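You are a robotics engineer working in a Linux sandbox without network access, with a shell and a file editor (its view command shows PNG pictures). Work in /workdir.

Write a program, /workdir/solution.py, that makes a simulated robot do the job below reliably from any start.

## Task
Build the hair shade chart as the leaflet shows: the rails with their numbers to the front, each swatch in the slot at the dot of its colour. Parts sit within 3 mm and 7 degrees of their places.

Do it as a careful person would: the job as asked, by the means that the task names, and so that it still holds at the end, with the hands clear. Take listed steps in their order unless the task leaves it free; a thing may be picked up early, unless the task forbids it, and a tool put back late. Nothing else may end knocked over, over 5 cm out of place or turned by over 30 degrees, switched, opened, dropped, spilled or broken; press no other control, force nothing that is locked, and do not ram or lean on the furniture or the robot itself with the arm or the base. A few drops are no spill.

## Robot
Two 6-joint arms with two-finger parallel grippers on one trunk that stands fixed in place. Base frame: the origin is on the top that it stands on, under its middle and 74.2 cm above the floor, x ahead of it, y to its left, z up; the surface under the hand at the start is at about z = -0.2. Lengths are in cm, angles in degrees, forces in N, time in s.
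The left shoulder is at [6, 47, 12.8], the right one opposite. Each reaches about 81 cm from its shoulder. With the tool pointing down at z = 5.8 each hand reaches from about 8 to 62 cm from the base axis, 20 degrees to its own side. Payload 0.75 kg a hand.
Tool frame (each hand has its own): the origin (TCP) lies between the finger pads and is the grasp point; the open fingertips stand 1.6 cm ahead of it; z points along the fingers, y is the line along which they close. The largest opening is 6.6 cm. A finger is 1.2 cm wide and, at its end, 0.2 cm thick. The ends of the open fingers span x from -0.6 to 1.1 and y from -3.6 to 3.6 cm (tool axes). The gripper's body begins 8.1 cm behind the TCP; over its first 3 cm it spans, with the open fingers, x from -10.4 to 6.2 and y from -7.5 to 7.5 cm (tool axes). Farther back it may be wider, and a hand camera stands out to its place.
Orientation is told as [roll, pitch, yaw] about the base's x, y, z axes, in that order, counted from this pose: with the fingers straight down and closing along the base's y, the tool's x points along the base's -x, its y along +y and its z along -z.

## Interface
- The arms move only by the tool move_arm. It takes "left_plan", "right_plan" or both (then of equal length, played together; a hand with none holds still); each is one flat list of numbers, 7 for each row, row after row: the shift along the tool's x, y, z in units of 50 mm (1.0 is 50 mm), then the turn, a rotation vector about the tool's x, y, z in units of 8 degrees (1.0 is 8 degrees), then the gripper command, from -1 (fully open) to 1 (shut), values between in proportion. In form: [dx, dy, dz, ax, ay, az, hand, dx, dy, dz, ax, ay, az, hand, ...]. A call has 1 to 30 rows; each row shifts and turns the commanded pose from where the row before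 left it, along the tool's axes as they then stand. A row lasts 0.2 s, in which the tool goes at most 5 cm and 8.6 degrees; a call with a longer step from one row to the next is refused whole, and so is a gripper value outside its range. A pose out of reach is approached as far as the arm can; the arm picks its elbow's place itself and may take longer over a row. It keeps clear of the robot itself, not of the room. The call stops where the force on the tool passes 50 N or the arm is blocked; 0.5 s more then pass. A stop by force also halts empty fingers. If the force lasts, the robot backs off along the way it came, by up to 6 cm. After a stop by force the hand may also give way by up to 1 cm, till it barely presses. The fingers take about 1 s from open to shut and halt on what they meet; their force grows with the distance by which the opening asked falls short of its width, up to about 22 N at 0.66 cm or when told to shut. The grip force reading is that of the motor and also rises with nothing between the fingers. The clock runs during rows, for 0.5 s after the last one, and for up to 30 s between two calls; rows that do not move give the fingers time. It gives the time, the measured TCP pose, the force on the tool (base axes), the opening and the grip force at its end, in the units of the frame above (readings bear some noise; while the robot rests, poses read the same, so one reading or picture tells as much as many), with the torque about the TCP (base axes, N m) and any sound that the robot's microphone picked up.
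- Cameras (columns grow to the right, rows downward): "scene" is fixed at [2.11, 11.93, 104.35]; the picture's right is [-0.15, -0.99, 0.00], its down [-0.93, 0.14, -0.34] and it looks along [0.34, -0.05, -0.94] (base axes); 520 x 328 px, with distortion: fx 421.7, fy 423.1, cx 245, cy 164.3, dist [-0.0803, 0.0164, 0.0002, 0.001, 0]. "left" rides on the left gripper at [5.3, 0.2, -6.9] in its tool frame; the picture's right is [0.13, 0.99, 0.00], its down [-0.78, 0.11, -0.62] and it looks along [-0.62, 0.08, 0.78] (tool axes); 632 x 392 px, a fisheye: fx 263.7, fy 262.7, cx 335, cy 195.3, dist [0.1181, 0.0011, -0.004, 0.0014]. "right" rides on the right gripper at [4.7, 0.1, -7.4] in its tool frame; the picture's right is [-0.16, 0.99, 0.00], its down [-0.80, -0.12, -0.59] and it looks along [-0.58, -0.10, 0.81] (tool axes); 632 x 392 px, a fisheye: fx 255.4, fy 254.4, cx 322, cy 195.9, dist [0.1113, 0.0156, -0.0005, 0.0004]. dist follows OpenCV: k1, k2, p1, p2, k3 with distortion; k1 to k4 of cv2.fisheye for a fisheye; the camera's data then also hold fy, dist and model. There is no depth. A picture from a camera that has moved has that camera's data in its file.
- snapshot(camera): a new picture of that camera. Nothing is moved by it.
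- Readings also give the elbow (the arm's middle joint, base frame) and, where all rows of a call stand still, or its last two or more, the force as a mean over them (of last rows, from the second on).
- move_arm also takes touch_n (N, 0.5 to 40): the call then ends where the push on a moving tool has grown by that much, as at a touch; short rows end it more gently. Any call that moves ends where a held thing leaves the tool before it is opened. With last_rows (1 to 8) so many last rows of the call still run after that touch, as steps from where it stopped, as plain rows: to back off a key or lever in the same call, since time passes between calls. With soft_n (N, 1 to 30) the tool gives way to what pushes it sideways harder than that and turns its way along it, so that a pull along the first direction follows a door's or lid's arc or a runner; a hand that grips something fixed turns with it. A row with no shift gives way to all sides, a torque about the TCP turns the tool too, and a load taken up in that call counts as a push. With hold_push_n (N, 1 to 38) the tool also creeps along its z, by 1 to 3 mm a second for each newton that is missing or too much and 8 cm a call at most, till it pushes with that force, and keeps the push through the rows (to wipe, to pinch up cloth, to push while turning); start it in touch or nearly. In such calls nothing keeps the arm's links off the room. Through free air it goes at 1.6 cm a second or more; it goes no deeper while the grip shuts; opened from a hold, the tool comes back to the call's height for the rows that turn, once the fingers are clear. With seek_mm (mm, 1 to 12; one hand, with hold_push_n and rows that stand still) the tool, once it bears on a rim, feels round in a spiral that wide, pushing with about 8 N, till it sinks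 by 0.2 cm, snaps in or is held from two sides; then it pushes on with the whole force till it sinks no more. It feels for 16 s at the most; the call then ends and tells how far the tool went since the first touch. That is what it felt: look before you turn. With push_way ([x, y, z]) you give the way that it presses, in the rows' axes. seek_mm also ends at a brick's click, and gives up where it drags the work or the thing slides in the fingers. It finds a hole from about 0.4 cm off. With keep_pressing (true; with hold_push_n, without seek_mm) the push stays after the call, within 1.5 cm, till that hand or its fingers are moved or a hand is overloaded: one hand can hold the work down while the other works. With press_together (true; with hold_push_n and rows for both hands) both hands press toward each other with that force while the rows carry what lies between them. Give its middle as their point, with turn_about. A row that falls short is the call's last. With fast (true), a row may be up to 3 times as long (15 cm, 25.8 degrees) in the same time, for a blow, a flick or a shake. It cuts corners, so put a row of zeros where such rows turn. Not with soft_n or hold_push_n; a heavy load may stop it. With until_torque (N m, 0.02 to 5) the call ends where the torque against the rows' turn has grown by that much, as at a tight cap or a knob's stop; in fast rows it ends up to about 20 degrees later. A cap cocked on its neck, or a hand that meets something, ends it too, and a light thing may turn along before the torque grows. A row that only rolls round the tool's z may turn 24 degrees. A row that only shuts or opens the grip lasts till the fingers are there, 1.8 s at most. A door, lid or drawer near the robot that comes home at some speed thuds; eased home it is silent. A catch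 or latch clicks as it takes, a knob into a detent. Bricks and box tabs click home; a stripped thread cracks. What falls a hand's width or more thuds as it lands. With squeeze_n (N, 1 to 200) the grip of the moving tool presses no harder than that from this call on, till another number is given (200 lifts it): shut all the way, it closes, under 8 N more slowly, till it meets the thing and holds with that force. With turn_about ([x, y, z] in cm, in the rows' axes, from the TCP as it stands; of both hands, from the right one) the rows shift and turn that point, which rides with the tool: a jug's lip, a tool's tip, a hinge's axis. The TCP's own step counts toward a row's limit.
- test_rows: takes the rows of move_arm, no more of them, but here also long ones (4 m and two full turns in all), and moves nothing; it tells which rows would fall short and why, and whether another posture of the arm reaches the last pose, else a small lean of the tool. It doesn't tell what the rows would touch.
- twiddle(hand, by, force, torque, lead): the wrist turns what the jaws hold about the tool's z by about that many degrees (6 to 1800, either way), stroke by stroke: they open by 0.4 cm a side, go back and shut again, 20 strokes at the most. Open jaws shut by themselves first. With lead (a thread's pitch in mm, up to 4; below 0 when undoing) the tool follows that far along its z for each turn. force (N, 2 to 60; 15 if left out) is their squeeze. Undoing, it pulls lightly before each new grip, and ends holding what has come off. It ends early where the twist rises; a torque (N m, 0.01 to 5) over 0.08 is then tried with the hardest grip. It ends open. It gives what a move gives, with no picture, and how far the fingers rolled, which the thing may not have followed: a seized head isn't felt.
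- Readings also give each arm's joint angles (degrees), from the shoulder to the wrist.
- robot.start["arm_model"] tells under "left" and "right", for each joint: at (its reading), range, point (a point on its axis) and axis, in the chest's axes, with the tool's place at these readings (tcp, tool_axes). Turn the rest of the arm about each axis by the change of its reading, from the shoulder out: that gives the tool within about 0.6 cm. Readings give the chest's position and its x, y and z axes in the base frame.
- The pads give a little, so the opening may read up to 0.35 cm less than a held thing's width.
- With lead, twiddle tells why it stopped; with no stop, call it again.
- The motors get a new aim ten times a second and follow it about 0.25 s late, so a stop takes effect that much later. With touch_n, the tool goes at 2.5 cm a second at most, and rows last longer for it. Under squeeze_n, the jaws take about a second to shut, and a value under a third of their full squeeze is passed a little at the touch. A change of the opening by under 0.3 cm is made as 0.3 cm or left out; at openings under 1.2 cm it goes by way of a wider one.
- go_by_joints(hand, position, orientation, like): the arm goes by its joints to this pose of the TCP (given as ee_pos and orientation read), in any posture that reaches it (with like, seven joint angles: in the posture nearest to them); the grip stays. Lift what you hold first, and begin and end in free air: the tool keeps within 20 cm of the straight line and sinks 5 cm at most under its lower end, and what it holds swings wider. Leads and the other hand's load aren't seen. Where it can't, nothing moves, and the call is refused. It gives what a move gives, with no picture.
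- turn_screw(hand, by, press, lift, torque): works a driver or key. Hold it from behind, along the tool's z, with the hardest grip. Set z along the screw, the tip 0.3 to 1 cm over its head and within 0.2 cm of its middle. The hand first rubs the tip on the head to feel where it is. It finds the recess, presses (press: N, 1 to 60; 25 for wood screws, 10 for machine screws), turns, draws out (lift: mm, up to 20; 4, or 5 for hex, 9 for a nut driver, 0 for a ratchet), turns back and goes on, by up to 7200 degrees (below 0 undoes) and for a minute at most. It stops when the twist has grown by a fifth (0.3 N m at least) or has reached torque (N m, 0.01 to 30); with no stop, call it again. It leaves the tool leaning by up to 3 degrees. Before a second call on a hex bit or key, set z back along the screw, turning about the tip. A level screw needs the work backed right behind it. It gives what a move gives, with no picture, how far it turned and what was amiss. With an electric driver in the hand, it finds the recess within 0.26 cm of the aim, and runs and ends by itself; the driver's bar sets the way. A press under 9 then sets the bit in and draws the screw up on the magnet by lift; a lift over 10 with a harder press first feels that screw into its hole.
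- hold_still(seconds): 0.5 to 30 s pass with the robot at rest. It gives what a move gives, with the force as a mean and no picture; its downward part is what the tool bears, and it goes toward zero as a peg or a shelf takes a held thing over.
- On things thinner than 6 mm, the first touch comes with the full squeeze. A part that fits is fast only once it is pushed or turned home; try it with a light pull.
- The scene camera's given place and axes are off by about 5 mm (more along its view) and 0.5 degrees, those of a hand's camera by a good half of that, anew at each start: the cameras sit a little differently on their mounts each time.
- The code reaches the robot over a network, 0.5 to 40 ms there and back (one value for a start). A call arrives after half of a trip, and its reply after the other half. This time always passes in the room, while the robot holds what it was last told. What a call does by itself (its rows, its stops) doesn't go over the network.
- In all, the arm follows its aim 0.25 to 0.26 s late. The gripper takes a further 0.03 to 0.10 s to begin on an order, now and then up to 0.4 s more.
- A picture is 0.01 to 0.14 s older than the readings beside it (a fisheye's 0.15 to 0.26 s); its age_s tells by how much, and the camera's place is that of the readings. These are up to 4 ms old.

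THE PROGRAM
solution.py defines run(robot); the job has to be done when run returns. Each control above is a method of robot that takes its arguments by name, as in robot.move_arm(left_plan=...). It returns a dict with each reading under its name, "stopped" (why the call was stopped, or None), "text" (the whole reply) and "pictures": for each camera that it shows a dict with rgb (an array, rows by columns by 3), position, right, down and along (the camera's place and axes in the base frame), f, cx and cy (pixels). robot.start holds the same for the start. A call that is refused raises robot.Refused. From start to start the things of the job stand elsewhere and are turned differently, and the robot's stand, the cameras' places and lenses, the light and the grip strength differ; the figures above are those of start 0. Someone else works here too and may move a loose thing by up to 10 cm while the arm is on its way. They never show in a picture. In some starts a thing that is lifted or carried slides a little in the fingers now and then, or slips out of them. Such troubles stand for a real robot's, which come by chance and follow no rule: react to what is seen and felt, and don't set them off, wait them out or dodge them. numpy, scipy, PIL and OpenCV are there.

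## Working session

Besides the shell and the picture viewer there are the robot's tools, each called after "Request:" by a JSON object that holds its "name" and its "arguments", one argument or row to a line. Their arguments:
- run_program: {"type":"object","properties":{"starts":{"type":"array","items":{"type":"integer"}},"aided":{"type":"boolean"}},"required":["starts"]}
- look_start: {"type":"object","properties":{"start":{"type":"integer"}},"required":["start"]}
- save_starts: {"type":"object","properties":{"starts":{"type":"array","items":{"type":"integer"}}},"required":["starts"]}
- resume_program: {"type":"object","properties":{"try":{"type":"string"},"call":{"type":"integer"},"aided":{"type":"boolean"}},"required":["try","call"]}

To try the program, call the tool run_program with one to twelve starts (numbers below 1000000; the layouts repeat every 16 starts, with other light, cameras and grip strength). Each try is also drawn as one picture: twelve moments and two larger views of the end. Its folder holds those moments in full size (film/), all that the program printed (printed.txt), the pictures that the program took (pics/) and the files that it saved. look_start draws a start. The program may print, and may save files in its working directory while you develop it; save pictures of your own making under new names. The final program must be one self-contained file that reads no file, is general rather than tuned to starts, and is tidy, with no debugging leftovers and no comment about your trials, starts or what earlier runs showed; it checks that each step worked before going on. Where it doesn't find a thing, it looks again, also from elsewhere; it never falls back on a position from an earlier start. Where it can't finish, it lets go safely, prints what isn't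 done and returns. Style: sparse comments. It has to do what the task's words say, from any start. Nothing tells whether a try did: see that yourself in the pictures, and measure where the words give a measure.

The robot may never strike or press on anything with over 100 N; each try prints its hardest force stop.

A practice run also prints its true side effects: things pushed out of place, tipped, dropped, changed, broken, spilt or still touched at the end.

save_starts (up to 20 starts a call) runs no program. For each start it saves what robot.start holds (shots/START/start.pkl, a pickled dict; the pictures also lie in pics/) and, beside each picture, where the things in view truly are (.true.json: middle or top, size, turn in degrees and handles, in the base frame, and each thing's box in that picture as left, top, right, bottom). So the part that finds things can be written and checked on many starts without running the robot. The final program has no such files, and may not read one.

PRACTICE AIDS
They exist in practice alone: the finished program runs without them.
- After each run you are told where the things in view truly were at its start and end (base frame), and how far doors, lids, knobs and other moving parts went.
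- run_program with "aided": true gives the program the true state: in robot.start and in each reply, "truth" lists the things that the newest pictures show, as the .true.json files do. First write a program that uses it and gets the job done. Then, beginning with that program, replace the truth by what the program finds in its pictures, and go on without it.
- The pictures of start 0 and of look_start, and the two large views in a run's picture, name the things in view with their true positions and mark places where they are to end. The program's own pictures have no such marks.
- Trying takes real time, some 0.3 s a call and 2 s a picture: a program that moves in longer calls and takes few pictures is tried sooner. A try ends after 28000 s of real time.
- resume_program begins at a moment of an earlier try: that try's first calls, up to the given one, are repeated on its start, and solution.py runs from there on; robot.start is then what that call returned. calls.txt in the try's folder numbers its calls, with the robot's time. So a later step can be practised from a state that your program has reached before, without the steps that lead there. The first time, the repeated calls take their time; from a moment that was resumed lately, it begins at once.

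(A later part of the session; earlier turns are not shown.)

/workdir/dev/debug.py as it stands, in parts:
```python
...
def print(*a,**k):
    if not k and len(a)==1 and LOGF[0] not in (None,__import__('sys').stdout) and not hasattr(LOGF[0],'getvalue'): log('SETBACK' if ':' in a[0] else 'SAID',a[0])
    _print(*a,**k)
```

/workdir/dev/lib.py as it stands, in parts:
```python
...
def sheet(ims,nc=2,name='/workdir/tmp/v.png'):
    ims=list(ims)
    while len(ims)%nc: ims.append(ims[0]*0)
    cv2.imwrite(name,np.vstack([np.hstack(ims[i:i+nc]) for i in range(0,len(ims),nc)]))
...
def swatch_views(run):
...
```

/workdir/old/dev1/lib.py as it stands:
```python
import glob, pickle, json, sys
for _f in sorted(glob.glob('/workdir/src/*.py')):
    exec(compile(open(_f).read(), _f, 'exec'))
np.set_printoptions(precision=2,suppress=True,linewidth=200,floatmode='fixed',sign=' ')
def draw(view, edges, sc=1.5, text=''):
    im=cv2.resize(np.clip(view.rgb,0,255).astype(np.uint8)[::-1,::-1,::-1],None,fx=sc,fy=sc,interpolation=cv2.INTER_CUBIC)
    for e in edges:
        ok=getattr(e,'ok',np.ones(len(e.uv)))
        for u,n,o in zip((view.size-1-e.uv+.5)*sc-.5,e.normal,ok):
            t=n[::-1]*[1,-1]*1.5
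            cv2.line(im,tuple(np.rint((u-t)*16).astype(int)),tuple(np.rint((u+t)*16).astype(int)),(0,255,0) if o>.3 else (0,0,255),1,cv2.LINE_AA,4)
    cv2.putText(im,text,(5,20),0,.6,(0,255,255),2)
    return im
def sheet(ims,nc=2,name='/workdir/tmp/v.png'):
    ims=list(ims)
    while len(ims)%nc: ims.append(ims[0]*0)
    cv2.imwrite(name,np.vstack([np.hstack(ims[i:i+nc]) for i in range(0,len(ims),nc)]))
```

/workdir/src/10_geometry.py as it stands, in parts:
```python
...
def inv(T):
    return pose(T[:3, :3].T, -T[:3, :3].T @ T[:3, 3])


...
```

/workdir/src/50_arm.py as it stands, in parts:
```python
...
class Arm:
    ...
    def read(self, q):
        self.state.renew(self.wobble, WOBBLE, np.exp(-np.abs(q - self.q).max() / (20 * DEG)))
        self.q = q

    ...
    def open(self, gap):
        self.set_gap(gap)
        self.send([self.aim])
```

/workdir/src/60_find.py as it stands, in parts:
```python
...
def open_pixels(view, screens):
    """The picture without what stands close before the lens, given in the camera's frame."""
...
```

```bash
cd /workdir && cat src/60_find.py src/70_plan.py
```

```text
# ---------------------------------------------------------------- finding the things

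# Colour of each shade's dot and of its tuft, by rail from the front to the back.
SHADES = {
    'natural': {'black': ((51, 44, 44), (13, 13, 14)), 'brown': ((112, 70, 50), (48, 28, 19)),
                'gold': ((197, 143, 70), (93, 60, 20)), 'beige': ((220, 188, 149), (131, 107, 77)),
                'white': ((235, 222, 211), (139, 134, 128))},
    'warm': {'red': ((188, 49, 55), (89, 13, 16)), 'orange': ((232, 117, 55), (124, 43, 12)),
             'yellow': ((241, 209, 78), (134, 106, 16)), 'pink': ((238, 143, 181), (145, 68, 97)),
             'cream': ((238, 222, 187), (134, 120, 89))},
    'cool': {'purple': ((134, 69, 168), (48, 18, 75)), 'blue': ((65, 101, 191), (16, 28, 87)),
             'teal': ((53, 176, 177), (10, 79, 83)), 'green': ((88, 168, 78), (23, 75, 21)),
             'grey': ((176, 171, 173), (74, 75, 79))}}


def viewpoint(x, y, z, yaw=0, pitch=0):
    return shift((x, y, z)) @ turn(EZ, yaw) @ turn(EY, pitch) @ DOWN


def find_stand(world, arm):
    """Sets the chart frame on the large dark patch that the stand's edges fit."""
    view = arm.snapshot()
    bright = np.clip(cv2.blur(view.rgb.mean(2), (3, 3)) / np.percentile(view.rgb, 75), 0.2, 0.55)
    free = open_pixels(view, [(finger_shape(arm.gap, 1.03), inv(arm.mount))])
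    inside = [(x, y, z) for x, z in ((-6, 1.3), (-3.5, 1.3), (0, 3.3), (4, 5.3), (8, 6.8)) for y in range(-11, 12, 2)]
    around = [(-9.5, y, 0) for y in range(-12, 13, 2)] + [(x, y, 0) for x in range(-7, 4, 2) for y in (-14.3, 14.3)]
    places = flat_poses(np.arange(20, 48, 0.8), np.arange(-18, 22, 0.8), np.arange(-24, 25, 3))
    merit = 0
    for points, sign in ((inside, -1), (around, 1)):
        T = inv(view.read) @ places
        at = view.pixel(view.project(np.einsum('nij,kj->nki', T[:, :3, :3], np.array(points) * 0.97) + T[:, None, :3, 3]))
        merit += sign * np.where(free[at], bright[at], 0.375).mean(1)
    before = world.memory()
    trials = [(0.5, before)]
    for place in distinct(places, merit, 2.0, 4):
        world.recall(before)
        world.origin = inv(shift(0.4 * EZ) @ place)
        world.fuse(view, arm)
        trials.append((world.stand.match, world.memory()))
    world.recall(max(trials, key=lambda trial: trial[0])[1])
    return world.stand.match > 0.5


def flat_poses(xs, ys, yaws, lying=np.eye(4)):
    poses = np.array([turn(EZ, yaw) @ lying for yaw in yaws])[None].repeat(len(xs) * len(ys), 0)
    poses[:, :, :2, 3] += np.array(list(product(xs, ys)))[:, None]
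    return poses.reshape(-1, 4, 4)


def distinct(poses, merit, apart, count):
    """The best poses, no two of them alike."""
    poses, kept = poses[np.argsort(-merit)[:200 * count]], []
    while len(poses) and len(kept) < count:
        kept.append(poses[0])
        change = poses - poses[0]
        poses = poses[(np.linalg.norm(change[:, :3, 3], axis=1) > apart) | (np.abs(change[:, :3, :3]).max((1, 2)) > 1.2)]
    return np.array(kept)


def open_pixels(view, screens):
    """The picture without what stands close before the lens, given in the camera's frame."""
    free = view.free.copy()
    for shape, T in screens:
        for frame in shape.frames:
            cv2.fillConvexPoly(free, cv2.convexHull(view.project(apply(T, frame)).astype(np.int32)), 0)
    return free > 0


def likeness(shape, poses, views, tolerance, share=1.0):
    """How well the pictures' edges fit the shape at each pose, to within so many cm."""
    rows = shape.rows[RANDOM.random(len(shape.rows)) < share]
    good, total = np.zeros((2, len(poses)))
    for view, part in product(views, np.array_split(np.arange(len(poses)), len(poses) // 3000 + 1)):
        if view.beside_fingers is None:
            view.beside_fingers = open_pixels(view, [(s, inv(view.camera) @ T) for s, T in view.screens[:1]])
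        T = inv(view.camera) @ poses[part]
        i, k = np.nonzero(facing(rows, -np.einsum('nij,ni->nj', T[:, :3, :3], T[:, :3, 3])))
        P = np.einsum('nij,nj->ni', T[i, :3, :3], rows[k, :3]) + T[i, :3, 3]
        uv = view.project(P)
        ok = view.beside_fingers[view.pixel(uv)]
        i, k, P, uv = i[ok], k[ok], P[ok], uv[ok]
        tangent, inward = (view.project(P + 0.1 * np.einsum('nij,nj->ni', T[i, :3, :3], rows[k, c:c + 3])) - uv
                           for c in (3, 6))
        d = view.chamfer(uv, across(tangent, inward), rows[k, 15])
        d /= np.maximum(1.8, tolerance * view.focal[0] / np.linalg.norm(P, axis=1))
        weight = np.minimum(np.linalg.norm(tangent, axis=1) * 2.5, 1)
        good[part] += np.bincount(i, weight / (1 + d ** 2), len(part))
        total[part] += np.bincount(i, weight, len(part))
    return good / (total + 15 * share)


def improve(shape, poses, views, sigma, rounds=6, tries=14):
    """Lets each pose climb to the best fit near it; the moves are about the shape's middle."""
    middle, n = shape.frames[0].mean(0), len(poses)
    for size in 0.7 ** np.arange(rounds):
        moves = RANDOM.normal(size=(n * tries, 6)) * sigma * size
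        moves[::tries] = 0
        trials = poses.repeat(tries, 0)
        turned = Rotation.from_rotvec(moves[:, 3:]).as_matrix() @ trials[:, :3, :3]
        trials[:, :3, 3] += moves[:, :3] + (trials[:, :3, :3] - turned) @ middle
        trials[:, :3, :3] = turned
        merit = likeness(shape, trials, views, sigma[0] * size).reshape(n, tries)
        poses = trials[np.arange(n) * tries + merit.argmax(1)]
    return poses, merit.max(1)


def fit(shape, T, views, screens, sigma):
    """Refines a pose in pictures whose cameras are known; also tells which part of its edges was found."""
    first, edges = T, [e for view in views for e in visible_edges(view, [(shape, T)], screens) if e]
    for reach in (4, 3, 2, 2):
        here = shift(T[:3, 3])
        A, moved = adjoint(here), to_twist(inv(here) @ T @ inv(first) @ here)
        for e in edges:
            e.project(T).measure(reach)
        H = sum((A.T @ e.information @ A for e in edges), np.diag(sigma ** -2.0))
        T = here @ from_twist(np.linalg.solve(H, sum(A.T @ e.pull for e in edges) - moved / sigma ** 2)) @ inv(here) @ T
    return T, sum(e.found for e in edges) / (sum(e.expected for e in edges) + 8)


def outside(points, planes):
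    """About how far each point lies outside a convex solid."""
    return (points @ planes[:, :3].T + planes[:, 3]).max(-1)


def overlap(a, A, b, B):
    inner = apply(inv(B) @ A, np.vstack([0.7 * frame + 0.3 * frame.mean(0) for frame in a.frames]))
    return any(outside(inner, planes).min() < 0 for planes in b.solids)


def scan(shape, poses, views, screens, step, yaw_step, count):
    """Poses of the shape that the pictures bear out, with their match, the best first and none overlapping."""
    poses = distinct(poses, likeness(shape, poses, views, 0.6 * step, 0.35), 1.5 * step, 12 + 8 * count)
    poses = distinct(*improve(shape, poses, views, spread(0.5 * step, 0, 0, 0.5 * yaw_step)), 2 * step, 6 + 2 * count)
    found = []
    for T, match in sorted((fit(shape, T, views, screens, 3 * RESTING) for T in poses), key=lambda f: -f[1]):
        if not any(overlap(shape, T, shape, other) for other, _ in found):
            found.append((T, match))
    return found


def colour_costs(known, seen):
    """How unlike each known colour is to each seen one, whatever the exposure and the colour cast."""
    def features(colours):
        logs = np.log(colours / np.mean(colours, (0, 1)) + 0.15)
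        return logs - 0.8 * logs.mean(2, keepdims=True)
    return ((features(known)[:, None, :, None] - features(seen)[:, None]) ** 2).sum(4)


def colour_of(T, points, normals, views, screens):
    samples = []
    for view in views:
        shown = (unit(apply(inv(T), view.camera[:3, 3]) - points) * normals).sum(1) > 0.35
        samples.extend(colours_at(view, apply(T, points[shown]), screens))
    return np.median(samples, 0) if samples else np.full(3, 100.0)


def dot(centre):
    return centre + np.array(list(product((-0.15, 0.15), (-0.15, 0.15), [0]))), EZ


def identify(world, kind, found, views):
    """Tells by their colours which of the missing rails or swatches were found."""
    shape = kind[0].shape
    missing, others = [t for t in kind if t.rest is None], [t for t in kind if t.rest is not None]
    if shape is RAIL:
        patches = [dot((DOT_X, y, z)) for _, y, z in SLOTS]
    else:
        patches = [[v.reshape(-1, 3) for v in tuft_surface(np.arange(24)[:, None] * np.pi / 12, np.linspace(4.2, 6.6, 5))]]
    screens = world.placed() + [(shape, T) for T in found]
    seen = [[colour_of(T, *patch, views, screens) for patch in patches] for T in found]
    costs = colour_costs([t.shades for t in missing + others], seen + [t.colours for t in others])
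    totals = [[c[linear_sum_assignment(c)].sum() for c in row[:len(found)]] for row in costs[:len(missing)]]
    for i, j in zip(*linear_sum_assignment(totals)):
        missing[i].put(found[j], RESTING)
        if shape is RAIL and not missing[i].colours:
            for swatch, slot in zip(world.rows[kind.index(missing[i])], linear_sum_assignment(costs[i, j])[1]):
                swatch.seat = SLOTS[slot] - SLOT_DEPTH * EZ
        missing[i].colours = seen[j]


def find(world, kind, views, lo, hi):
    """Looks in a region for those of these like parts whose place is not known. Tells whether none is left."""
    shape, count = kind[0].shape, sum(thing.rest is None for thing in kind)
    if shape is SWATCH:
        step, yaw_step, yaws = 0.6, 30, [0]
    else:
        step, yaw_step, yaws = 1, 4, np.r_[-32:33:4, 148:213:4]
    poses = flat_poses(np.arange(lo[0], hi[0], step), np.arange(lo[1], hi[1], step), yaws)
    found = [T for T, match in scan(shape, poses, views, world.placed(), step, yaw_step, count) if match > 0.55
             and not any(overlap(shape, T, shape, other.pose()) for other in kind if other.rest is not None)][:count]
    if found and shape is SIGN:
        world.sign.put(found[0], RESTING)
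    elif found:
        identify(world, kind, found, views)
    return len(found) == count


def locate(world, thing, rest, views):
    """Finds how a part lies that should have come to rest at this pose. It is lost if it is not near there."""
    shape, screens = thing.shape, world.placed([thing])
    raised = np.array([shift(z * EZ) @ rest for z in np.linspace(0, 2, 30)])
    trials = [fit(shape, T, views, screens, UNSETTLED)
              for T in [rest, *distinct(*improve(shape, raised, views, spread(0.6, 0.5, 4, 4)), 0.25, 6)]]
    T, match = max(trials, key=lambda trial: trial[1] + 0.08 * near(trial[0], rest))
    thing.put(T, UNSETTLED / 3)
    thing.mounted = near(T, thing.home())
    if match < 0.35:
        thing.lose()
    return trials


def near(A, B):
    off = to_twist(inv(B) @ A)
    return np.linalg.norm(off[:3]) < 0.3 and np.linalg.norm(off[3:]) < 6 * DEG
# ---------------------------------------------------------------- planning


class Solids:
    """Shapes at their poses, for telling how near they come to others."""

    def __init__(self, placed):
        self.points = [apply(T, frame) for shape, T in placed for frame in shape.frames]
        self.planes = [planes @ inv(T) for shape, T in placed for planes in shape.solids]
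        self.lo, self.hi = np.array([(P.min(0), P.max(0)) for P in self.points]).transpose(1, 0, 2)

    def room(self, placed, most=1.2):
        other = Solids(placed)
        gaps = np.maximum(self.lo[:, None] - other.hi, other.lo - self.hi[:, None]).max(2)
        for i, j in zip(*np.nonzero(gaps < most)):
            if gaps[i, j] < most:
                pairs = (self.points[i], other.planes[j]), (other.points[j], self.planes[i])
                most = min(most, max(gaps[i, j], min(outside(*pair).min() for pair in pairs)))
        return most


class Hold:
    """A way to hold a part. In the grip's frame the fingers close along x and lean along y, away from their arm.

    The camera rides on the arm's side if camera is 1, and on the other one if it is -1.
    """

    def __init__(self, grip, width, spare, lean, camera, cost):
        self.grip, self.width, self.gap, self.lean, self.camera, self.cost = grip, width, width + spare, lean, camera, cost

    def hand(self, arm, T):
        return (T @ self.grip @ turn(EX, -arm.side * self.lean) @ turn(EZ, -90 * arm.side * self.camera) @ DOWN
                @ shift(-TIP * arm.world.scale()))

    def depth(self, shape, T):
        """How far the fingertips reach below the part's top."""
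        return apply(T, np.vstack(shape.frames))[:, 2].max() - (T @ self.grip)[2, 3]


def holds_for(shape):
    if shape is SIGN:
        return [Hold(shift((0, y, SIGN_HEIGHT - 2)), 2 * SIGN_HALF, 2.0, lean, camera, abs(lean - 5) / 15 + y / 3 - camera / 2)
                for y, lean, camera in product((0, 2, 4, 6), (0, 10, 18, 25, 32, 40), (1, -1))]
    if shape is RAIL:
        wall = SLOTS[0, 0] - SLOT_HALF + RAIL_HALF
        ways = list(product((0, SLOTS[1, 1]), (0, 6, 12, 20), (1, -1)))
        return ([Hold(shift((0, y, 0.7)), 2 * RAIL_HALF, 0.8, lean, camera, lean / 15 + y / 3 - camera / 2)
                 for y, lean, camera in ways]
                + [Hold(shift((wall / 2 - RAIL_HALF, y - lean / 90, 0.85 + lean / 70)), wall, 0.8, lean, camera,
                        lean / 10 + y / 3 - camera / 2) for y, lean, camera in ways])
    return [Hold(shift(z * EZ), 2 * FOOT_HALF[0], spare, lean, camera, abs(lean - 10) / 20 + z / 2 - spare - camera)
            for z, spare, lean, camera in product((2.1, 4.6), (1.0, 0.6), (-10, 0, 10, 18, 25, 32), (1, -1))]


class Fit:
    """How a kind of part goes home.

    Slanted by a roll and a pitch, it lands with its first lead point near the mouth, is drawn to a stop and is then
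    levelled, keeping one of the rolls. The mouth lies rim above the seat.
    """

    def __init__(self, leads, rim, slant, rolls, landing, stop, swing, aim):
        self.leads, self.rim, self.slant, self.rolls = np.array(leads), rim, slant, rolls
        self.landing, self.stop, self.swing, self.aim = np.array(landing), np.array(stop), swing, aim

    def pose(self, home, aside, height, slant):
        lead = self.leads[0]
        return home @ shift(lead + (*aside, self.rim + height)) @ turn(EY, -slant[0]) @ turn(EX, slant[1]) @ shift(-lead)

    def depth(self, roll):
        return min(self.rim - 0.25, 0.1 + 5 / (roll + 1))

    def miss(self, thing):
        """Where the lead points are, counted from their mouths."""
        return apply(inv(thing.home()) @ thing.pose(), self.leads) - self.leads - self.rim * EZ


def fit_of(shape, arm):
    s = arm.side
    if shape is SIGN:
        return Fit([-10 * s * EY, 10 * s * EY], GROOVE_DEPTH, (0, 4 * s), (0,), (0, 0.7 * s), (0, -0.25 * s), 0.12, 0.05)
    if shape is RAIL:
        return Fit([-PEG_Y * s * EY, PEG_Y * s * EY], 1.42, (0, 3 * s), (0, 3, 6), (0, 0), (0, 0), 0.1, 0.08)
    return Fit([(-FOOT_HALF[0], FOOT_HALF[1] * s, 0)], SLOT_DEPTH, (8, -6 * s), (0, 3, 5, 7, 9), (0.3, -0.35 * s),
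               (-0.3, 0.3 * s), 0, 0.15)


def reaches(arm, hand):
    q = arm.joints_for(hand)
    return (arm.chain.stretch(arm.chain.forward(q)) < REACH and abs(q[5]) < 168 * DEG and 15 * DEG < q[4] < 122 * DEG
            and abs(q[3]) < 100 * DEG)


def approach_cost(arm, shape, hold, poses, obstacles):
    """How tight it is for the hand at these poses of a part and on the way up from the first."""
    rise = hold.depth(shape, poses[0]) + 1.5
    hands = [hold.hand(arm, T) for T in poses + [shift(z * EZ) @ poses[0] for z in (1.2, 2.5, rise)]]
    if not all(reaches(arm, hand) for hand in hands):
        return np.inf
    room = obstacles.room(sum((arm.parts(hand, hold.gap) for hand in hands), []), 0.5)
    return 25 * (0.5 - room) ** 2 + 30 * max(0, 0.05 - room)


class Plan:
    def __init__(self, cost, arm=None, hold=None, spot=None, roll=0):
        self.cost, self.arm, self.hold, self.spot, self.roll = cost, arm, hold, spot, roll


def plan_carry(world, arm, thing, source, spot=None):
    """The best way for an arm to bring a part from a pose to its home, or else to a spot on the mat."""
    obstacles, best, ends = Solids(world.placed([thing])), Plan(np.inf), [(0, [spot])]
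    if spot is None:
        fit, home = fit_of(thing.shape, arm), thing.home()
        ends = [(roll, [fit.pose(home, (0, 0), -fit.depth(roll), (roll, 0)),
                        fit.pose(home, fit.landing, -0.3, (max(roll, fit.slant[0]), fit.slant[1]))]) for roll in fit.rolls]
    for hold in sorted(holds_for(thing.shape), key=lambda hold: hold.cost):
        if hold.cost >= best.cost:
            break
        first = hold.cost + approach_cost(arm, thing.shape, hold, [source], obstacles)
        for roll, poses in ends:
            if first + roll / 5 < best.cost:
                cost = first + roll / 5 + approach_cost(arm, thing.shape, hold, poses, obstacles)
                best = min(best, Plan(cost, arm, hold, spot, roll), key=lambda plan: plan.cost)
    return best


def free_spots(world, thing, places):
    obstacles = Solids(world.placed([thing]))
    return [spot for spot in (shift((x, y, 0)) for x, y in places) if obstacles.room([(thing.shape, spot)]) > 1]


def plan_step(world, thing):
    """The next carry for a part: home if an arm can do that well, or else to a spot for the other arm."""
    source = thing.pose()
    arms = [arm for arm in world.arms if arm.side * source[1, 3] > -13]
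    best = min((plan_carry(world, arm, thing, source) for arm in arms), key=lambda plan: plan.cost)
    if best.cost > 3.5 and thing.shape is SWATCH:
        for spot in free_spots(world, thing, product([-11.5], (-2, -8, 4)))[:1]:
            plan = min((plan_carry(world, arm, thing, source, spot) for arm in arms), key=lambda plan: plan.cost)
            plan.cost += 3.5 + min(plan_carry(world, arm, thing, spot).cost for arm in world.arms)
            best = min(best, plan, key=lambda plan: plan.cost)
    return best


def raised(hand, height):
    return shift(max(0, height - apply(hand, TIP)[2]) * EZ) @ hand


def route(world, arm, goal):
    """The stops of a low way to a pose on which the hand and its load keep clear of everything."""
    start, other = arm.hand(), world.other(arm)
    load = [thing for thing in world.things if thing.holder is arm]
    obstacles, tried = Solids(world.placed(load) + other.parts(other.hand())), []
    for height in np.arange(min(max(apply(start, TIP)[2], apply(goal, TIP)[2]), 21), 27, 2.5):
        for via in ((), (-3, 14 * arm.side), (-2, 27 * arm.side)):
            stops = [raised(start, height), raised(goal, height)]
            if via:
                stops[1:1] = [pose(stop[:3, :3], (*via, stop[2, 3])) for stop in stops]
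            path = arm.path(stops[1:], 2.0, arm.joints_for(stops[0]))
            room = obstacles.room([part for hand in map(arm.hand, path) for part in
                                   arm.parts(hand) + [(thing.shape, hand @ thing.local()) for thing in load]])
            if room > 1:
                return stops + [goal]
            tried.append((room, stops))
    return max(tried, key=lambda trial: trial[0])[1] + [goal]
```

```bash
cd /workdir && cat src/75_look.py src/80_job.py
```

```text
# ---------------------------------------------------------------- looking around

SHOVED = spread(0.4, 0, 0, 1.5)


def travel(world, arm, goal):
    arm.go(*route(world, arm, goal))


def park(world, arm):
    """Brings an idle hand to the post from which it watches the stand."""
    goal = viewpoint(-13, 22 * arm.side, 14, -52 * arm.side, -25)
    if np.linalg.norm((goal - arm.hand())[:3, 3]) > 3:
        travel(world, arm, goal)
        arm.open(7)


def tour(world, arm, stops):
    views = []
    for stop in stops:
        travel(world, arm, viewpoint(*stop))
        if arm.gap < 6:
            arm.open(7)
        views.append(world.look(arm, (world.stand, SHOVED, world.stand.pose())))
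    return views


def survey(world):
    """Finds everything and, on the way, the errors of both arms."""
    left, right = world.arms
    right.jump((24, -30, 26), (0, 0, 0))
    for x, y in ((27, 7), (22, 14), (24, 1), (32, 12)):
        left.jump((x, y, 25), (0, 0, 0))
        if find_stand(world, left):
            break
    else:
        raise Setback('the stand was not found')
    for arm, kinds, stops in (
            (left, [([world.sign], (0, 18), (24, 40)), (world.rails, (-18, 20), (14, 39))],
             [(-6, 12, 22, -30), (-2, 14, 21, -80), (0, 31, 21, -90), (-8, 32, 20, -40), (-12, 29, 19), (-3, 24, 21, 10)]),
            (right, [(world.swatches, (-17, -48), (17, -12))],
             [(-8, -18, 23, 20), (-2, -16, 19, 80), (0, -32, 20, 85), (-9, -36, 18, 30), (-12, -28, 18),
              (-4, -23, 19, -15), (2, -30, 19)])):
        views = tour(world, arm, stops)
        arm.sight_fingers(views)
        more = [(x, y * arm.side, 18, -yaw * arm.side) for x, y, yaw in
                ((3, 34, 50), (-9, 22, -20), (-14, 33, 15), (5, 23, 10), (-5, 38, 70), (-5, 29, 0))]
        for kind, lo, hi in kinds:
            while not find(world, kind, views[2:][-6:], lo, hi) and more:
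                for thing in kind:
                    thing.rest = None
                views += tour(world, arm, [more.pop() for _ in range(3)])


def gone(world, views):
    """The loose parts that these pictures do not show where they were."""
    def support(thing):
        edges = [view.edges[thing] for view in views if thing in view.edges]
        return (sum(e.found for e in edges) + 12) / (sum(e.expected for e in edges) + 15)
    return [thing for thing in world.known()[2:] if not thing.mounted and support(thing) < 0.42]


def search(world, thing):
    """Looks for a lost part: round the place where it was last, and then all over the mat."""
    kind = [other for other in world.things if other.shape is thing.shape]
    wider = sorted(((-4, -22), (-2, -36), (-11, -5), (-11, 12), (0, 29)), key=lambda p: np.linalg.norm(p - thing.last))
    for focus in np.array([thing.last, *wider]):
        arm = world.left if focus[1] > 4 else world.right
        park(world, world.other(arm))
        stops = [(*np.clip(focus + ahead * about_z(yaw * DEG)[:2, 0], (-15, -44), (9, 44)), 21, yaw)
                 for yaw, ahead in np.array([(0, -7), (0, 3), (40, -2), (80, -7), (80, 3)]) * (-arm.side, 1)]
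        views = tour(world, arm, stops)
        for other in gone(world, views):
            other.lose()
        find(world, kind, views, focus - 14, focus + 14)
        if thing.rest is not None:
            return


# ---------------------------------------------------------------- handling

NUDGED = spread(0.15, 0.02, 1.5, 3)
SLID = np.array([0.06, 0.01, 0.06, 0.7 * DEG, 2.5 * DEG, 0.2 * DEG])


def bring(thing, *poses, speed=0.5, free=True):
    thing.holder.go(*[T @ inv(thing.local()) for T in poses], speed=speed, free=free)


def rise(arm, height):
    arm.go(shift(height * EZ) @ arm.hand(), speed=0.8)


def holding(arm, hold):
    return abs(arm.gap * arm.world.scale() + 0.1 - hold.width) < 0.15 + 0.15 * hold.width


def watch(world, thing, hold):
    """Sees how the part lies in the fingers now. The sign shows only its edge to that hand, so the other looks too."""
    arm = thing.holder
    if not holding(arm, hold):
        raise Setback('it slipped from the fingers')
    world.loosen([thing], SLID, arm.tips())
    for eye in (world.other(arm), arm) if thing is world.sign else (arm,):
        world.look(eye, (thing.parent, SHOVED, world.stand.pose()), (thing, SLID * (15, 1, 10, 3, 6, 1), arm.tips()))


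def take(world, plan, thing):
    arm, hold = plan.arm, plan.hold
    depth = hold.depth(thing.shape, thing.pose())
    arm.set_gap(hold.gap + 1)
    travel(world, arm, hold.hand(arm, shift((depth + 1.5) * EZ) @ thing.pose()))
    world.loosen([thing], RESTING, thing.pose())
    moved = gone(world, [world.look(arm, (thing, 3 * NUDGED, thing.pose()))])
    if thing.match < 0.45 and thing not in moved:
        moved.append(thing)
    for other in moved:
        other.lose()
    if moved:
        raise Setback(f'the {moved[0].name} is not where it was')
    arm.set_gap(hold.gap)
    for height in (depth + 0.4, min(0.6 * depth, 1), 0):
        arm.go(hold.hand(arm, shift(height * EZ) @ thing.pose()), speed=0.5)
    arm.open(0)
    if not holding(arm, hold):
        thing.lose()
        raise Setback('the fingers missed it')
    world.loosen([thing], NUDGED, shift(thing.pose()[:3, 3]))
    world.look(arm)
    thing.pass_to(arm)
    thing.clamp(hold.grip)
    bring(thing, shift(2.8 * EZ) @ thing.pose())
    watch(world, thing, hold)


def release(world, plan, thing, rest):
    """Lets go of a part that should come to rest at this pose, withdraws the hand and sees from two sides if it did."""
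    arm, depth = plan.arm, plan.hold.depth(thing.shape, thing.pose())
    arm.open(plan.hold.gap)
    thing.put(rest, UNSETTLED)
    rise(arm, depth + 1.5)
    locate(world, thing, rest, [world.look(arm), world.look(world.other(arm))])


def set_down(world, plan, thing):
    travel(world, plan.arm, shift(2 * EZ) @ plan.spot @ inv(thing.local()))
    watch(world, thing, plan.hold)
    bring(thing, shift(0.5 * EZ) @ plan.spot)
    for press in (0.08, 0.2):
        bring(thing, shift(-press * EZ) @ plan.spot, speed=0.2, free=False)
        if (thing.pose() - plan.spot)[2, 3] < 0.15:
            break
    release(world, plan, thing, plan.spot)


def swinging(thing, first, last, reach):
    """Poses from first to last between which the wrist swings the part to and fro along x."""
    arm, poses = thing.holder, []
    wrist = apply(inv(thing.local()), arm.chain.wrist * arm.world.scale())
    for i in range(6 if reach else 0):
        swing = turn(EY, (-1) ** i * reach / wrist[2] / DEG)
        poses.append(first @ from_twist(to_twist(inv(first) @ last) * (i + 1) / 6) @ shift(wrist) @ swing @ shift(-wrist))
    return poses + [last]


def engage(world, plan, thing, fit, attempt):
    """One go at getting all the lead points through their mouths."""
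    slant, depth = (max(plan.roll, fit.slant[0]), fit.slant[1]), fit.depth(plan.roll)
    swing, long = fit.swing * min(1 + attempt / 2, 2), len(fit.leads) > 1

    def at(aside, height, tilt=slant):
        return fit.pose(thing.home(), aside, height, tilt)

    def push(*poses, speed):
        bring(thing, *poses, speed=speed, free=False)
        world.loosen(world.family(world.stand), spread(0.06, 0, 0, 0.25), world.stand.pose())
        world.loosen(world.family(thing.parent), spread(0.02, 0, 0, 0.1), thing.parent.pose())

    for height in (0.6, 0.4, 0.3, 0.25):
        bring(thing, at(fit.landing, height))
        if np.abs(fit.miss(thing)[0, :2] - fit.landing).max() < fit.aim:
            break
    dip = swinging(thing, at(fit.landing, 0.2), at(fit.landing, -0.3), swing)
    for further in (1, 1.7, 2.2):
        push(*dip, at(fit.stop * further, -0.55), at(fit.stop / 2, -0.8), speed=0.2)
        if long:
            watch(world, thing, plan.hold)
        miss, dip = fit.miss(thing)[0], []
        if miss[2] > -0.08:
            return False
        if miss[2] < -0.4 and not (long and miss[:2] @ unit(fit.stop) < -0.08):
            break
    for _ in range(2):
        aside = np.clip(fit.miss(thing)[0, :2], -np.abs(fit.stop), np.abs(fit.stop))
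        push(*swinging(thing, thing.pose(), at(aside, -depth, (plan.roll, 0)), swing), speed=0.4)
        watch(world, thing, plan.hold)
        least = -fit.miss(thing)[:, 2].max()
        if not 0.33 < least < depth - 0.4:
            break
    return least > 0.33


def insert(world, plan, thing):
    arm, fit = plan.arm, fit_of(thing.shape, plan.arm)

    def above():
        return fit.pose(thing.home(), fit.landing, 1.3, (max(plan.roll, fit.slant[0]), fit.slant[1]))

    travel(world, arm, above() @ inv(thing.local()))
    for attempt in range(10 if thing is world.sign else 5):
        watch(world, thing, plan.hold)
        if thing.shape is SWATCH and tilt_of(inv(arm.hand()) @ plan.hold.hand(arm, thing.pose())) > 15:
            raise Setback('it has turned in the fingers')
        try:
            if engage(world, plan, thing, fit, attempt):
                break
        except Setback:
            if not holding(arm, plan.hold):
                raise
        bring(thing, shift(max(0, 0.6 - fit.miss(thing)[:, 2].min()) * EZ) @ thing.pose(), above())
    else:
        raise Setback('it does not go in')
    release(world, plan, thing, thing.home())


def let_go(world, plan, thing, source):
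    """Frees the hand after a setback. A part that it still holds is put down first, on a free spot or where it was."""
    arm, hold = plan.arm, plan.hold
    if thing.holder and holding(arm, hold):
        places = product([-11.5], range(-32, 30, 6)) if thing.shape is SWATCH else product(range(-10, 9, 2), [29])
        obstacles = Solids(world.placed([thing]))
        plan.spot = min(free_spots(world, thing, places), default=source,
                        key=lambda spot: approach_cost(arm, thing.shape, hold, [spot], obstacles) + abs(spot[1, 3]) / 20)
        with suppress(Setback):
            rise(arm, 2)
            return set_down(world, plan, thing)
    with suppress(Setback):
        arm.open(max(hold.gap, arm.gap + 0.6))
    if thing.holder:
        thing.lose()
    rise(arm, 6)


def carry(world, plan, thing):
    source = thing.pose()
    park(world, world.other(plan.arm))
    try:
        take(world, plan, thing)
        (insert if plan.spot is None else set_down)(world, plan, thing)
    except Setback:
        let_go(world, plan, thing, source)
        raise


# ---------------------------------------------------------------- the job

def install(world, thing):
    for _ in range(7):
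        if thing.mounted or thing.parent not in world.family(world.stand):
            return
        try:
            for lost in world.things:
                if lost.rest is None and not lost.searched:
                    search(world, lost)
                    lost.searched = True
            plan = Plan(np.inf) if thing.rest is None else plan_step(world, thing)
            if plan.cost > 60:
                return
            carry(world, plan, thing)
        except Setback as setback:
            print(f'{thing.name}: {setback}')


def fill(world, row):
    """Fills a rail outwards from where the right arm's reach ends, so that no swatch is in a camera's way."""
    row, far = sorted(row, key=lambda swatch: -swatch.seat[1]), []
    while row and row[0].rest is not None and plan_step(world, row[0]).spot is not None:
        far.insert(0, row.pop(0))
    for swatch in far + row:
        install(world, swatch)


def inspect(world):
    """Checks from four sides that every part still sits in its place."""
    views = []
    for arm in world.arms:
        park(world, arm)
    for arm in world.arms:
        views += tour(world, arm, [(-6, 7 * arm.side, 21, -20 * arm.side, -5)])
        park(world, arm)
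        views.append(world.look(arm))
    for thing in world.family(world.stand)[1:]:
        if thing.parent.rest is not None:
            locate(world, thing, thing.home(), views)


def build(world):
    survey(world)
    for _ in range(3):
        for thing in [world.sign] + world.rails:
            install(world, thing)
        for rail, row in zip(world.rails[::-1], world.rows[::-1]):
            fill(world, [swatch for swatch in row if rail.mounted and not swatch.mounted])
        done = world.family(world.stand)
        inspect(world)
        if world.family(world.stand) == done:
            break


def run(robot):
    world = World(robot)
    try:
        build(world)
    except (Setback, robot.Refused) as setback:
        print(f'Stopped: {setback}')
    left = [thing.name for thing in world.things[2:] if thing not in world.family(world.stand)]
    print('Not in place: ' + ', '.join(left) if left else 'The chart is complete.')
```

```bash
cd /workdir && cat dev/t16.py dev/debug.py dev/x4.py dev/mk.sh dev/sum.py dev/lib.py dev/v.py; ls runs | head -50
```

```text
# survey replay: identity against truth order, colour margins
exec(open('/workdir/dev/lib.py').read())
M=[]
def margin(r,k,s):
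    C=np.array([[c[linear_sum_assignment(c)].sum() for c in row] for row in r]); i,j=linear_sum_assignment(C)
    def mg(C):
        i,j=linear_sum_assignment(C); o=[]
        for a,b in zip(i,j):
            D=C.copy(); D[a,b]=99; o.append(D[linear_sum_assignment(D)].sum()-C[i,j].sum())
        return '%.3f/%.3f@%d'%(C[i,j].max(),min(o),np.argmin(o))
    M.extend([mg(C)] if len(C)>3 else [mg(r[a,b]) for a,b in zip(i,j)][:1])
around('colour_costs',None,margin)
around('scan',None,lambda r,*a:M.append('(%.2f %.2f)'%(r[min(len(r),a[-1])-1][1],r[a[-1]][1] if len(r)>a[-1] else 0)))
for run in sys.argv[1:]:
    LOGF[0]=io.StringIO(); M.clear()
    rep=Replay(run); w=World(rep); survey(w)
    tr=rep.start.get('truth') or []
    order=[w.sign]+sum(([r]+row for r,row in zip(w.rails,w.rows)),[])
    P=np.array([w.to_base(t.pose())[:2,3] for t in order])
    idx=[int(np.linalg.norm(P-x['centre'][:2],axis=1).argmin()) for x in tr]
    print(run,'ok' if idx==sorted(idx) else idx,*M)

# ---- development only
import pickle, traceback, os
np.set_printoptions(precision=2,suppress=True,linewidth=200,floatmode='fixed',sign=' ')
TAPE=[]; LOOKS={}; LOGF=[None]; NLOOK=[0]; OUT=['.']; CLOCK=[0,0]
def log(*a):
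    if LOGF[0] is None: LOGF[0]=open(OUT[0]+'/log.txt','w')
    print('[%d]'%CLOCK[1],*[('%.2f'%v if isinstance(v,(float,np.floating)) else v) for v in a],file=LOGF[0],flush=True)
class Rec:
    def __init__(s,r): s.r=r; s.start=r.start; s.Refused=r.Refused; TAPE.append(('start',{},s.pack(r.start)))
    def pack(s,r):
        d=dict(r); d['pictures']={k:{**v,'rgb':cv2.imencode('.png',v['rgb'])[1]} for k,v in (r.get('pictures') or {}).items()}; return d
    def __getattr__(s,n):
        def f(**k):
            CLOCK[1]+=1
            r=getattr(s.r,n)(**k); TAPE.append((n,k,s.pack(r))); CLOCK[0]=r.get('time_s',CLOCK[0])
            extra=[l for l in r['text'].split('\n') if not l.startswith(('time_s','left_','right_','chest','left joints allow','right joints allow'))]
            if n!='snapshot' and (r['stopped'] or extra): log('REPLY',n,r['stopped'],' | '.join(extra)[:400])
            return r
        return f
def draw(view, edges, sc=1.5, text=''):
    im=cv2.resize(np.clip(view.rgb,0,255).astype(np.uint8)[::-1,::-1,::-1],None,fx=sc,fy=sc,interpolation=cv2.INTER_CUBIC)
    for e in edges:
        ok=getattr(e,'ok',np.ones(len(e.uv)))
        for u,n,o in zip((view.size-1-e.uv+.5)*sc-.5,e.normal,ok):
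            t=n[::-1]*[1,-1]*1.5
            cv2.line(im,tuple(np.rint((u-t)*16).astype(int)),tuple(np.rint((u+t)*16).astype(int)),(0,255,0) if o>.3 else (0,0,255),1,cv2.LINE_AA,4)
    cv2.putText(im,text,(5,20),0,.6,(0,255,255),2)
    return im
_look=World.look
def _dlook(s,arm,*d):
    t=time.process_time(); v=_look(s,arm,*d); n=CLOCK[1]
    cv2.imwrite(OUT[0]+'/v%04d.jpg'%n,draw(v,v.edges.values(),1.5,'%d %s'%(n,arm.name)),[1,88])
    log('look',arm.name,'stand %.2f'%s.stand.match,*['%s %.2f/%d'%(t.name.split()[0],t.match,t.seen) for t in s.known() if t is not s.stand and (t.holder or (t.seen>12 and t.match<.5))])
    LOOKS[n]=dict(arm=arm.name,camera=v.camera,scale=s.scale(),hands={a.name:(a.hand(),a.gap,a.mount) for a in s.arms},things={t.name:(t.pose(),t.holder and t.holder.name,t.match,t.seen) for t in s.known()})
    return v
World.look=_dlook
def wrap(main):
    def run(robot):
        t=time.time()
        try: main(Rec(robot))
        except Exception: log(traceback.format_exc()); print(traceback.format_exc()[-600:])
        finally: pickle.dump(LOOKS,open('looks.pkl','wb')); pickle.dump(GO,open('go.pkl','wb')); pickle.dump(TAPE,open('tape.pkl','wb')); log('real %.0f cpu %.0f'%(time.time()-t,time.process_time()))
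    return run
def save(w,name):
    pickle.dump(dict(x=w.state.x,P=w.state.P,origin=w.origin,things=[(t.rest,t.seat,t.mounted,t.holder and t.holder.name) for t in w.things],colours=[t.colours for t in w.things],
        arms=[{k:getattr(a,k) for k in ('q','aim','grip','joints','zero','mount','gap')}|{'ch':a.chain.__dict__} for a in w.arms]),open(name,'wb'))
def load(w,name):
    d=pickle.load(open(name,'rb')); w.state.x,w.state.P,w.origin=d['x'],d['P'],d['origin']
    for t,(t.rest,t.seat,t.mounted,h) in zip(w.things,d['things']): t.holder=h and getattr(w,h)
    for t,c in zip(w.things,d.get('colours',[])): t.colours=c
    for a,v in zip(w.arms,d['arms']): a.chain.__dict__.update(v.pop('ch')); a.__dict__.update(v)
    return w
def pstr(p):
    if p.hold is None: return 'none'
    h=p.hold
    return '%s c%.1f %s w%.1f sp%.1f lean %d cam %d roll %d %s'%(p.arm.name,p.cost,h.grip[:3,3].round(1).tolist(),h.width,h.gap-h.width,h.lean,h.camera,p.roll,'' if p.spot is None else 'spot %s tilt %d'%(p.spot[:3,3],tilt_of(p.spot)))
def tw(T): return to_twist(T)/[1,1,1,DEG,DEG,DEG]
def rel(arm, hold, T): return tw(inv(arm.hand() @ inv(hold.hand(arm, np.eye(4))) @ hold.grip) @ T @ hold.grip)
def around(name,before=None,after=None,owner=None):
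    f=getattr(owner,name) if owner else globals()[name]
    def g(*a,**k):
        if before: before(*a,**k)
        r=f(*a,**k)
        if after: after(r,*a,**k)
        return r
    if owner: setattr(owner,name,g)
    else: globals()[name]=g
GO=[]
def _ago(r,a,*goals,speed=2.5,free=True):
    GO[-1].update(want=a.joints_for(goals[-1]),got=a.joints,speed=speed,free=free)
    t=[t for t in a.world.things if t.holder is a]
    tq=None if free else [x for x in TAPE[-5:] if x[0]=='move_arm'][-1][2][a.name+'_ft_torque']
    m=t and fit_of(t[0].shape,a).miss(t[0])
    if t and abs(m).max()<4: log('  air ' if free else '  push',*m,a.force.tolist(),*([] if free else [tq]))
    elif speed<1: log('  go',(a.tips()-goals[-1]@shift(TIP*a.world.scale()))[:3,3],a.force.tolist())
around('go',lambda a,*g,**k:GO.append(dict(call=CLOCK[1],arm=a.name,start=a.joints,n=len(g))),_ago,Arm)
around('watch',None,lambda r,w,t,h:log('watch',t.holder.gap*w.scale(),t.match,rel(t.holder,h,t.pose())))
around('engage',None,lambda r,*a:log('IN' if r else 'OUT'))
around('carry',lambda w,p,t:(save(w,'w%d.pkl'%CLOCK[1]),log('=====',t.name,pstr(p))))
def _aloc(r,w,t,rest,v):
    alt=max([x for x in r if not near(x[0],rest)],key=lambda x:x[1],default=(rest,0))
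    log('placed' if len(v)==2 else 'final',t.name.split()[0],'LOST' if t.rest is None else 'HOME' if t.mounted else 'AWAY','%.2f'%r[0][1],tw(inv(rest)@(r[0][0] if t.rest is None else t.pose())),'alt %.2f'%alt[1],tw(inv(rest)@alt[0])[:3],'st',tw(w.stand.pose())[[0,1,5]])
around('locate',None,_aloc)
around('search',lambda w,t:(save(w,'w%d.pkl'%CLOCK[1]),log('SEARCH',t.name,t.last)),lambda r,w,t:log('FOUND',t.rest is not None and tw(t.pose())))
around('inspect',lambda w:(save(w,'w%d.pkl'%CLOCK[1]),log('INSPECT')))
_print=print
def print(*a,**k):
    if not k and len(a)==1 and LOGF[0] not in (None,__import__('sys').stdout) and not hasattr(LOGF[0],'getvalue'): log('SETBACK' if ':' in a[0] else 'SAID',a[0])
    _print(*a,**k)
main=run
run=wrap(main)
#!/bin/bash
cd /workdir; cat src/*.py dev/debug.py "$@" > solution.py; python3 -c "exec(open('solution.py').read())"
# sum.py RUNPREFIX : one line a start: attempts for each carry
import sys,glob,re
for d in sorted(glob.glob('/workdir/runs/%s*'%sys.argv[1]),key=lambda s:(s.split('_start')[0],int(s.split('start')[-1]))):
    out='';real=''
    try: L=open(d+'/log.txt').read().split('\n')
    except OSError: continue
    for l in L:
        w=l.split()
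        if len(w)<2: continue
        if w[1]=='=====': out+=' '+w[2][:3]+('>' if 'spot' in l else '')
        elif w[1]=='OUT': out+='x%s'%(w[0] if not out.endswith(('x',']')) else '')
        elif w[1]=='REPLY': out+='!'
        elif w[1]=='SETBACK': out+='{%s %s}'%(w[0],' '.join(w[2:]))
        elif w[1]=='real': real=' '.join(w)
    print(d.split('/')[-1],out,real)
import glob, pickle, json, sys
for _f in sorted(glob.glob('/workdir/src/*.py'))+['/workdir/dev/debug.py']:
    exec(compile(open(_f).read(), _f, 'exec'))
OUT[0]='/workdir/tmp/out'; os.makedirs(OUT[0],exist_ok=True); LOGF[0]=sys.stdout
time.sleep=lambda s:None
def unpack(r):
    d=dict(r); d['pictures']={k:{**v,'rgb':cv2.imdecode(v['rgb'],1)} for k,v in r['pictures'].items()}; return d
class Replay:
    class Refused(Exception): pass
    def __init__(s,run): s.tape=pickle.load(open(f'/workdir/runs/{run}/tape.pkl','rb')); s.start=unpack(s.tape[0][2]); s.i=0; s.last=s.start
    def __getattr__(s,n):
        def f(**k):
            while s.i+1<len(s.tape) and s.tape[s.i+1][0]!='snapshot': s.i+=1; s.last=s.tape[s.i][2]
            if n!='snapshot': return s.last
            s.i+=1; CLOCK[1]=s.i; return unpack(s.tape[s.i][2])
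        return f
def sheet(ims,nc=2,name='/workdir/tmp/v.png'):
    ims=list(ims)
    while len(ims)%nc: ims.append(ims[0]*0)
    cv2.imwrite(name,np.vstack([np.hstack(ims[i:i+nc]) for i in range(0,len(ims),nc)]))
import io
RUNS=['008_start0','008_start1','008_start2','008_start3','008_start8','009_start5','009_start7','009_start12','009_start15']
def truths(rep):
    d={}
    for n,k,r in rep.tape:
        t=r.get('truth')
        if t is None: continue
        yield n,t
def moves(run,name):
    """(call, kind, nrows, cmd joints, read joints, rotated?, force) for each move of an arm."""
    rep=Replay(run); ch=Chain(rep.start,name); aim=None; out=[]
    for i,(n,k,r) in enumerate(rep.tape):
        if n=='go_by_joints' and k['hand']==name: aim=read_pose(k['position'],k['orientation']); rows=np.ones((1,7))
        elif n=='move_arm' and name+'_plan' in k and aim is not None:
            rows=np.array(k[name+'_plan']).reshape(-1,7)
            for x in rows: aim=aim@from_twist(np.r_[x[:3]*5,x[3:6]*8*DEG])
        else: continue
        T=read_pose(r[name+'_ee_pos'],r[name+'_orientation'])
        if r['stopped']: aim=None; continue
        out.append((i,len(rows),ch.inverse(aim)/DEG,ch.inverse(T)/DEG,bool(np.abs(rows[:,3:6]).max()>0),np.array(r[name+'_wrist_force'])))
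    return out
def at_call(run,ck,n):
    """World from checkpoint ck, with the replay set so that the next snapshot is call n."""
    rep=Replay(run); w=load(World(rep),'/workdir/runs/%s/w%d.pkl'%(run,ck))
    for nme,k,r in rep.tape[ck+1:n]:
        for a in w.arms:
            if a.name+'_plan' in k: a.note(r)
    rep.i=n-1
    return w
class Done(Exception): pass
def swatch_views(run):
    global find
    keep=find; got=[]
    def f(w,kind,views,lo,hi):
        if kind[0].shape is SWATCH: got.extend([views,lo,hi]); raise Done
        return True
    find=f; old=LOGF[0]; LOGF[0]=io.StringIO(); w=World(Replay(run))
    try: survey(w)
    except Done: pass
    find=keep; LOGF[0]=old
    return w,*got
import sys,cv2,numpy as np
d=sys.argv[1]; d=d if '/' in d else 'runs/'+d; mode=sys.argv[2]; nc=int(sys.argv[3])
ims=[cv2.imread('/workdir/%s/v%04d.jpg'%(d,int(i))) for i in sys.argv[4:]]
if mode=='c':
    for im in ims: im[150:175,270:400]=im[:25,:130]
    ims=[im[150:,270:690] for im in ims]
else: ims=[cv2.resize(im,None,fx=float(mode),fy=float(mode),interpolation=cv2.INTER_AREA) for im in ims]
while len(ims)%nc: ims.append(ims[0]*0)
cv2.imwrite('/workdir/tmp/v.png',np.vstack([np.hstack(ims[i:i+nc]) for i in range(0,len(ims),nc)]))
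002_start1
003_start0
004_start0
004_start14
004_start4
005_start17
005_start3
006_start3
007_start3
008_start0
008_start1
008_start2
008_start3
008_start8
009_start12
009_start15
009_start5
009_start7
010_start1
010_start3
010_start5
011_start3
012_start3
013_start1
013_start3
013_start5
014_start1
014_start3
014_start5
015_start12
015_start2
015_start3
015_start5
015_start7
016_start0
016_start1
016_start10
016_start11
016_start2
016_start3
016_start4
016_start5
016_start6
016_start7
016_start8
016_start9
```

```bash
cd /workdir && export OMP_NUM_THREADS=1 && cat > tmp/a.py <<'E'
exec(open('/workdir/dev/lib.py').read())
w,views,lo,hi=swatch_views('016_start11')
ims=[]
for v in views:
    m=open_pixels(v,[(s,inv(v.camera)@T) for s,T in v.screens[:1]])
    im=v.rgb.copy()
    e=cv2.morphologyEx(m.astype(np.uint8),cv2.MORPH_GRADIENT,np.ones((2,2)))>0
    im[e]=(255,0,0)
    ims.append(im.astype(np.uint8)[::-1,::-1,::-1])
sheet(ims,2)
print(w.right.gap)
E
python3 tmp/a.py
```

```text
6.61
```

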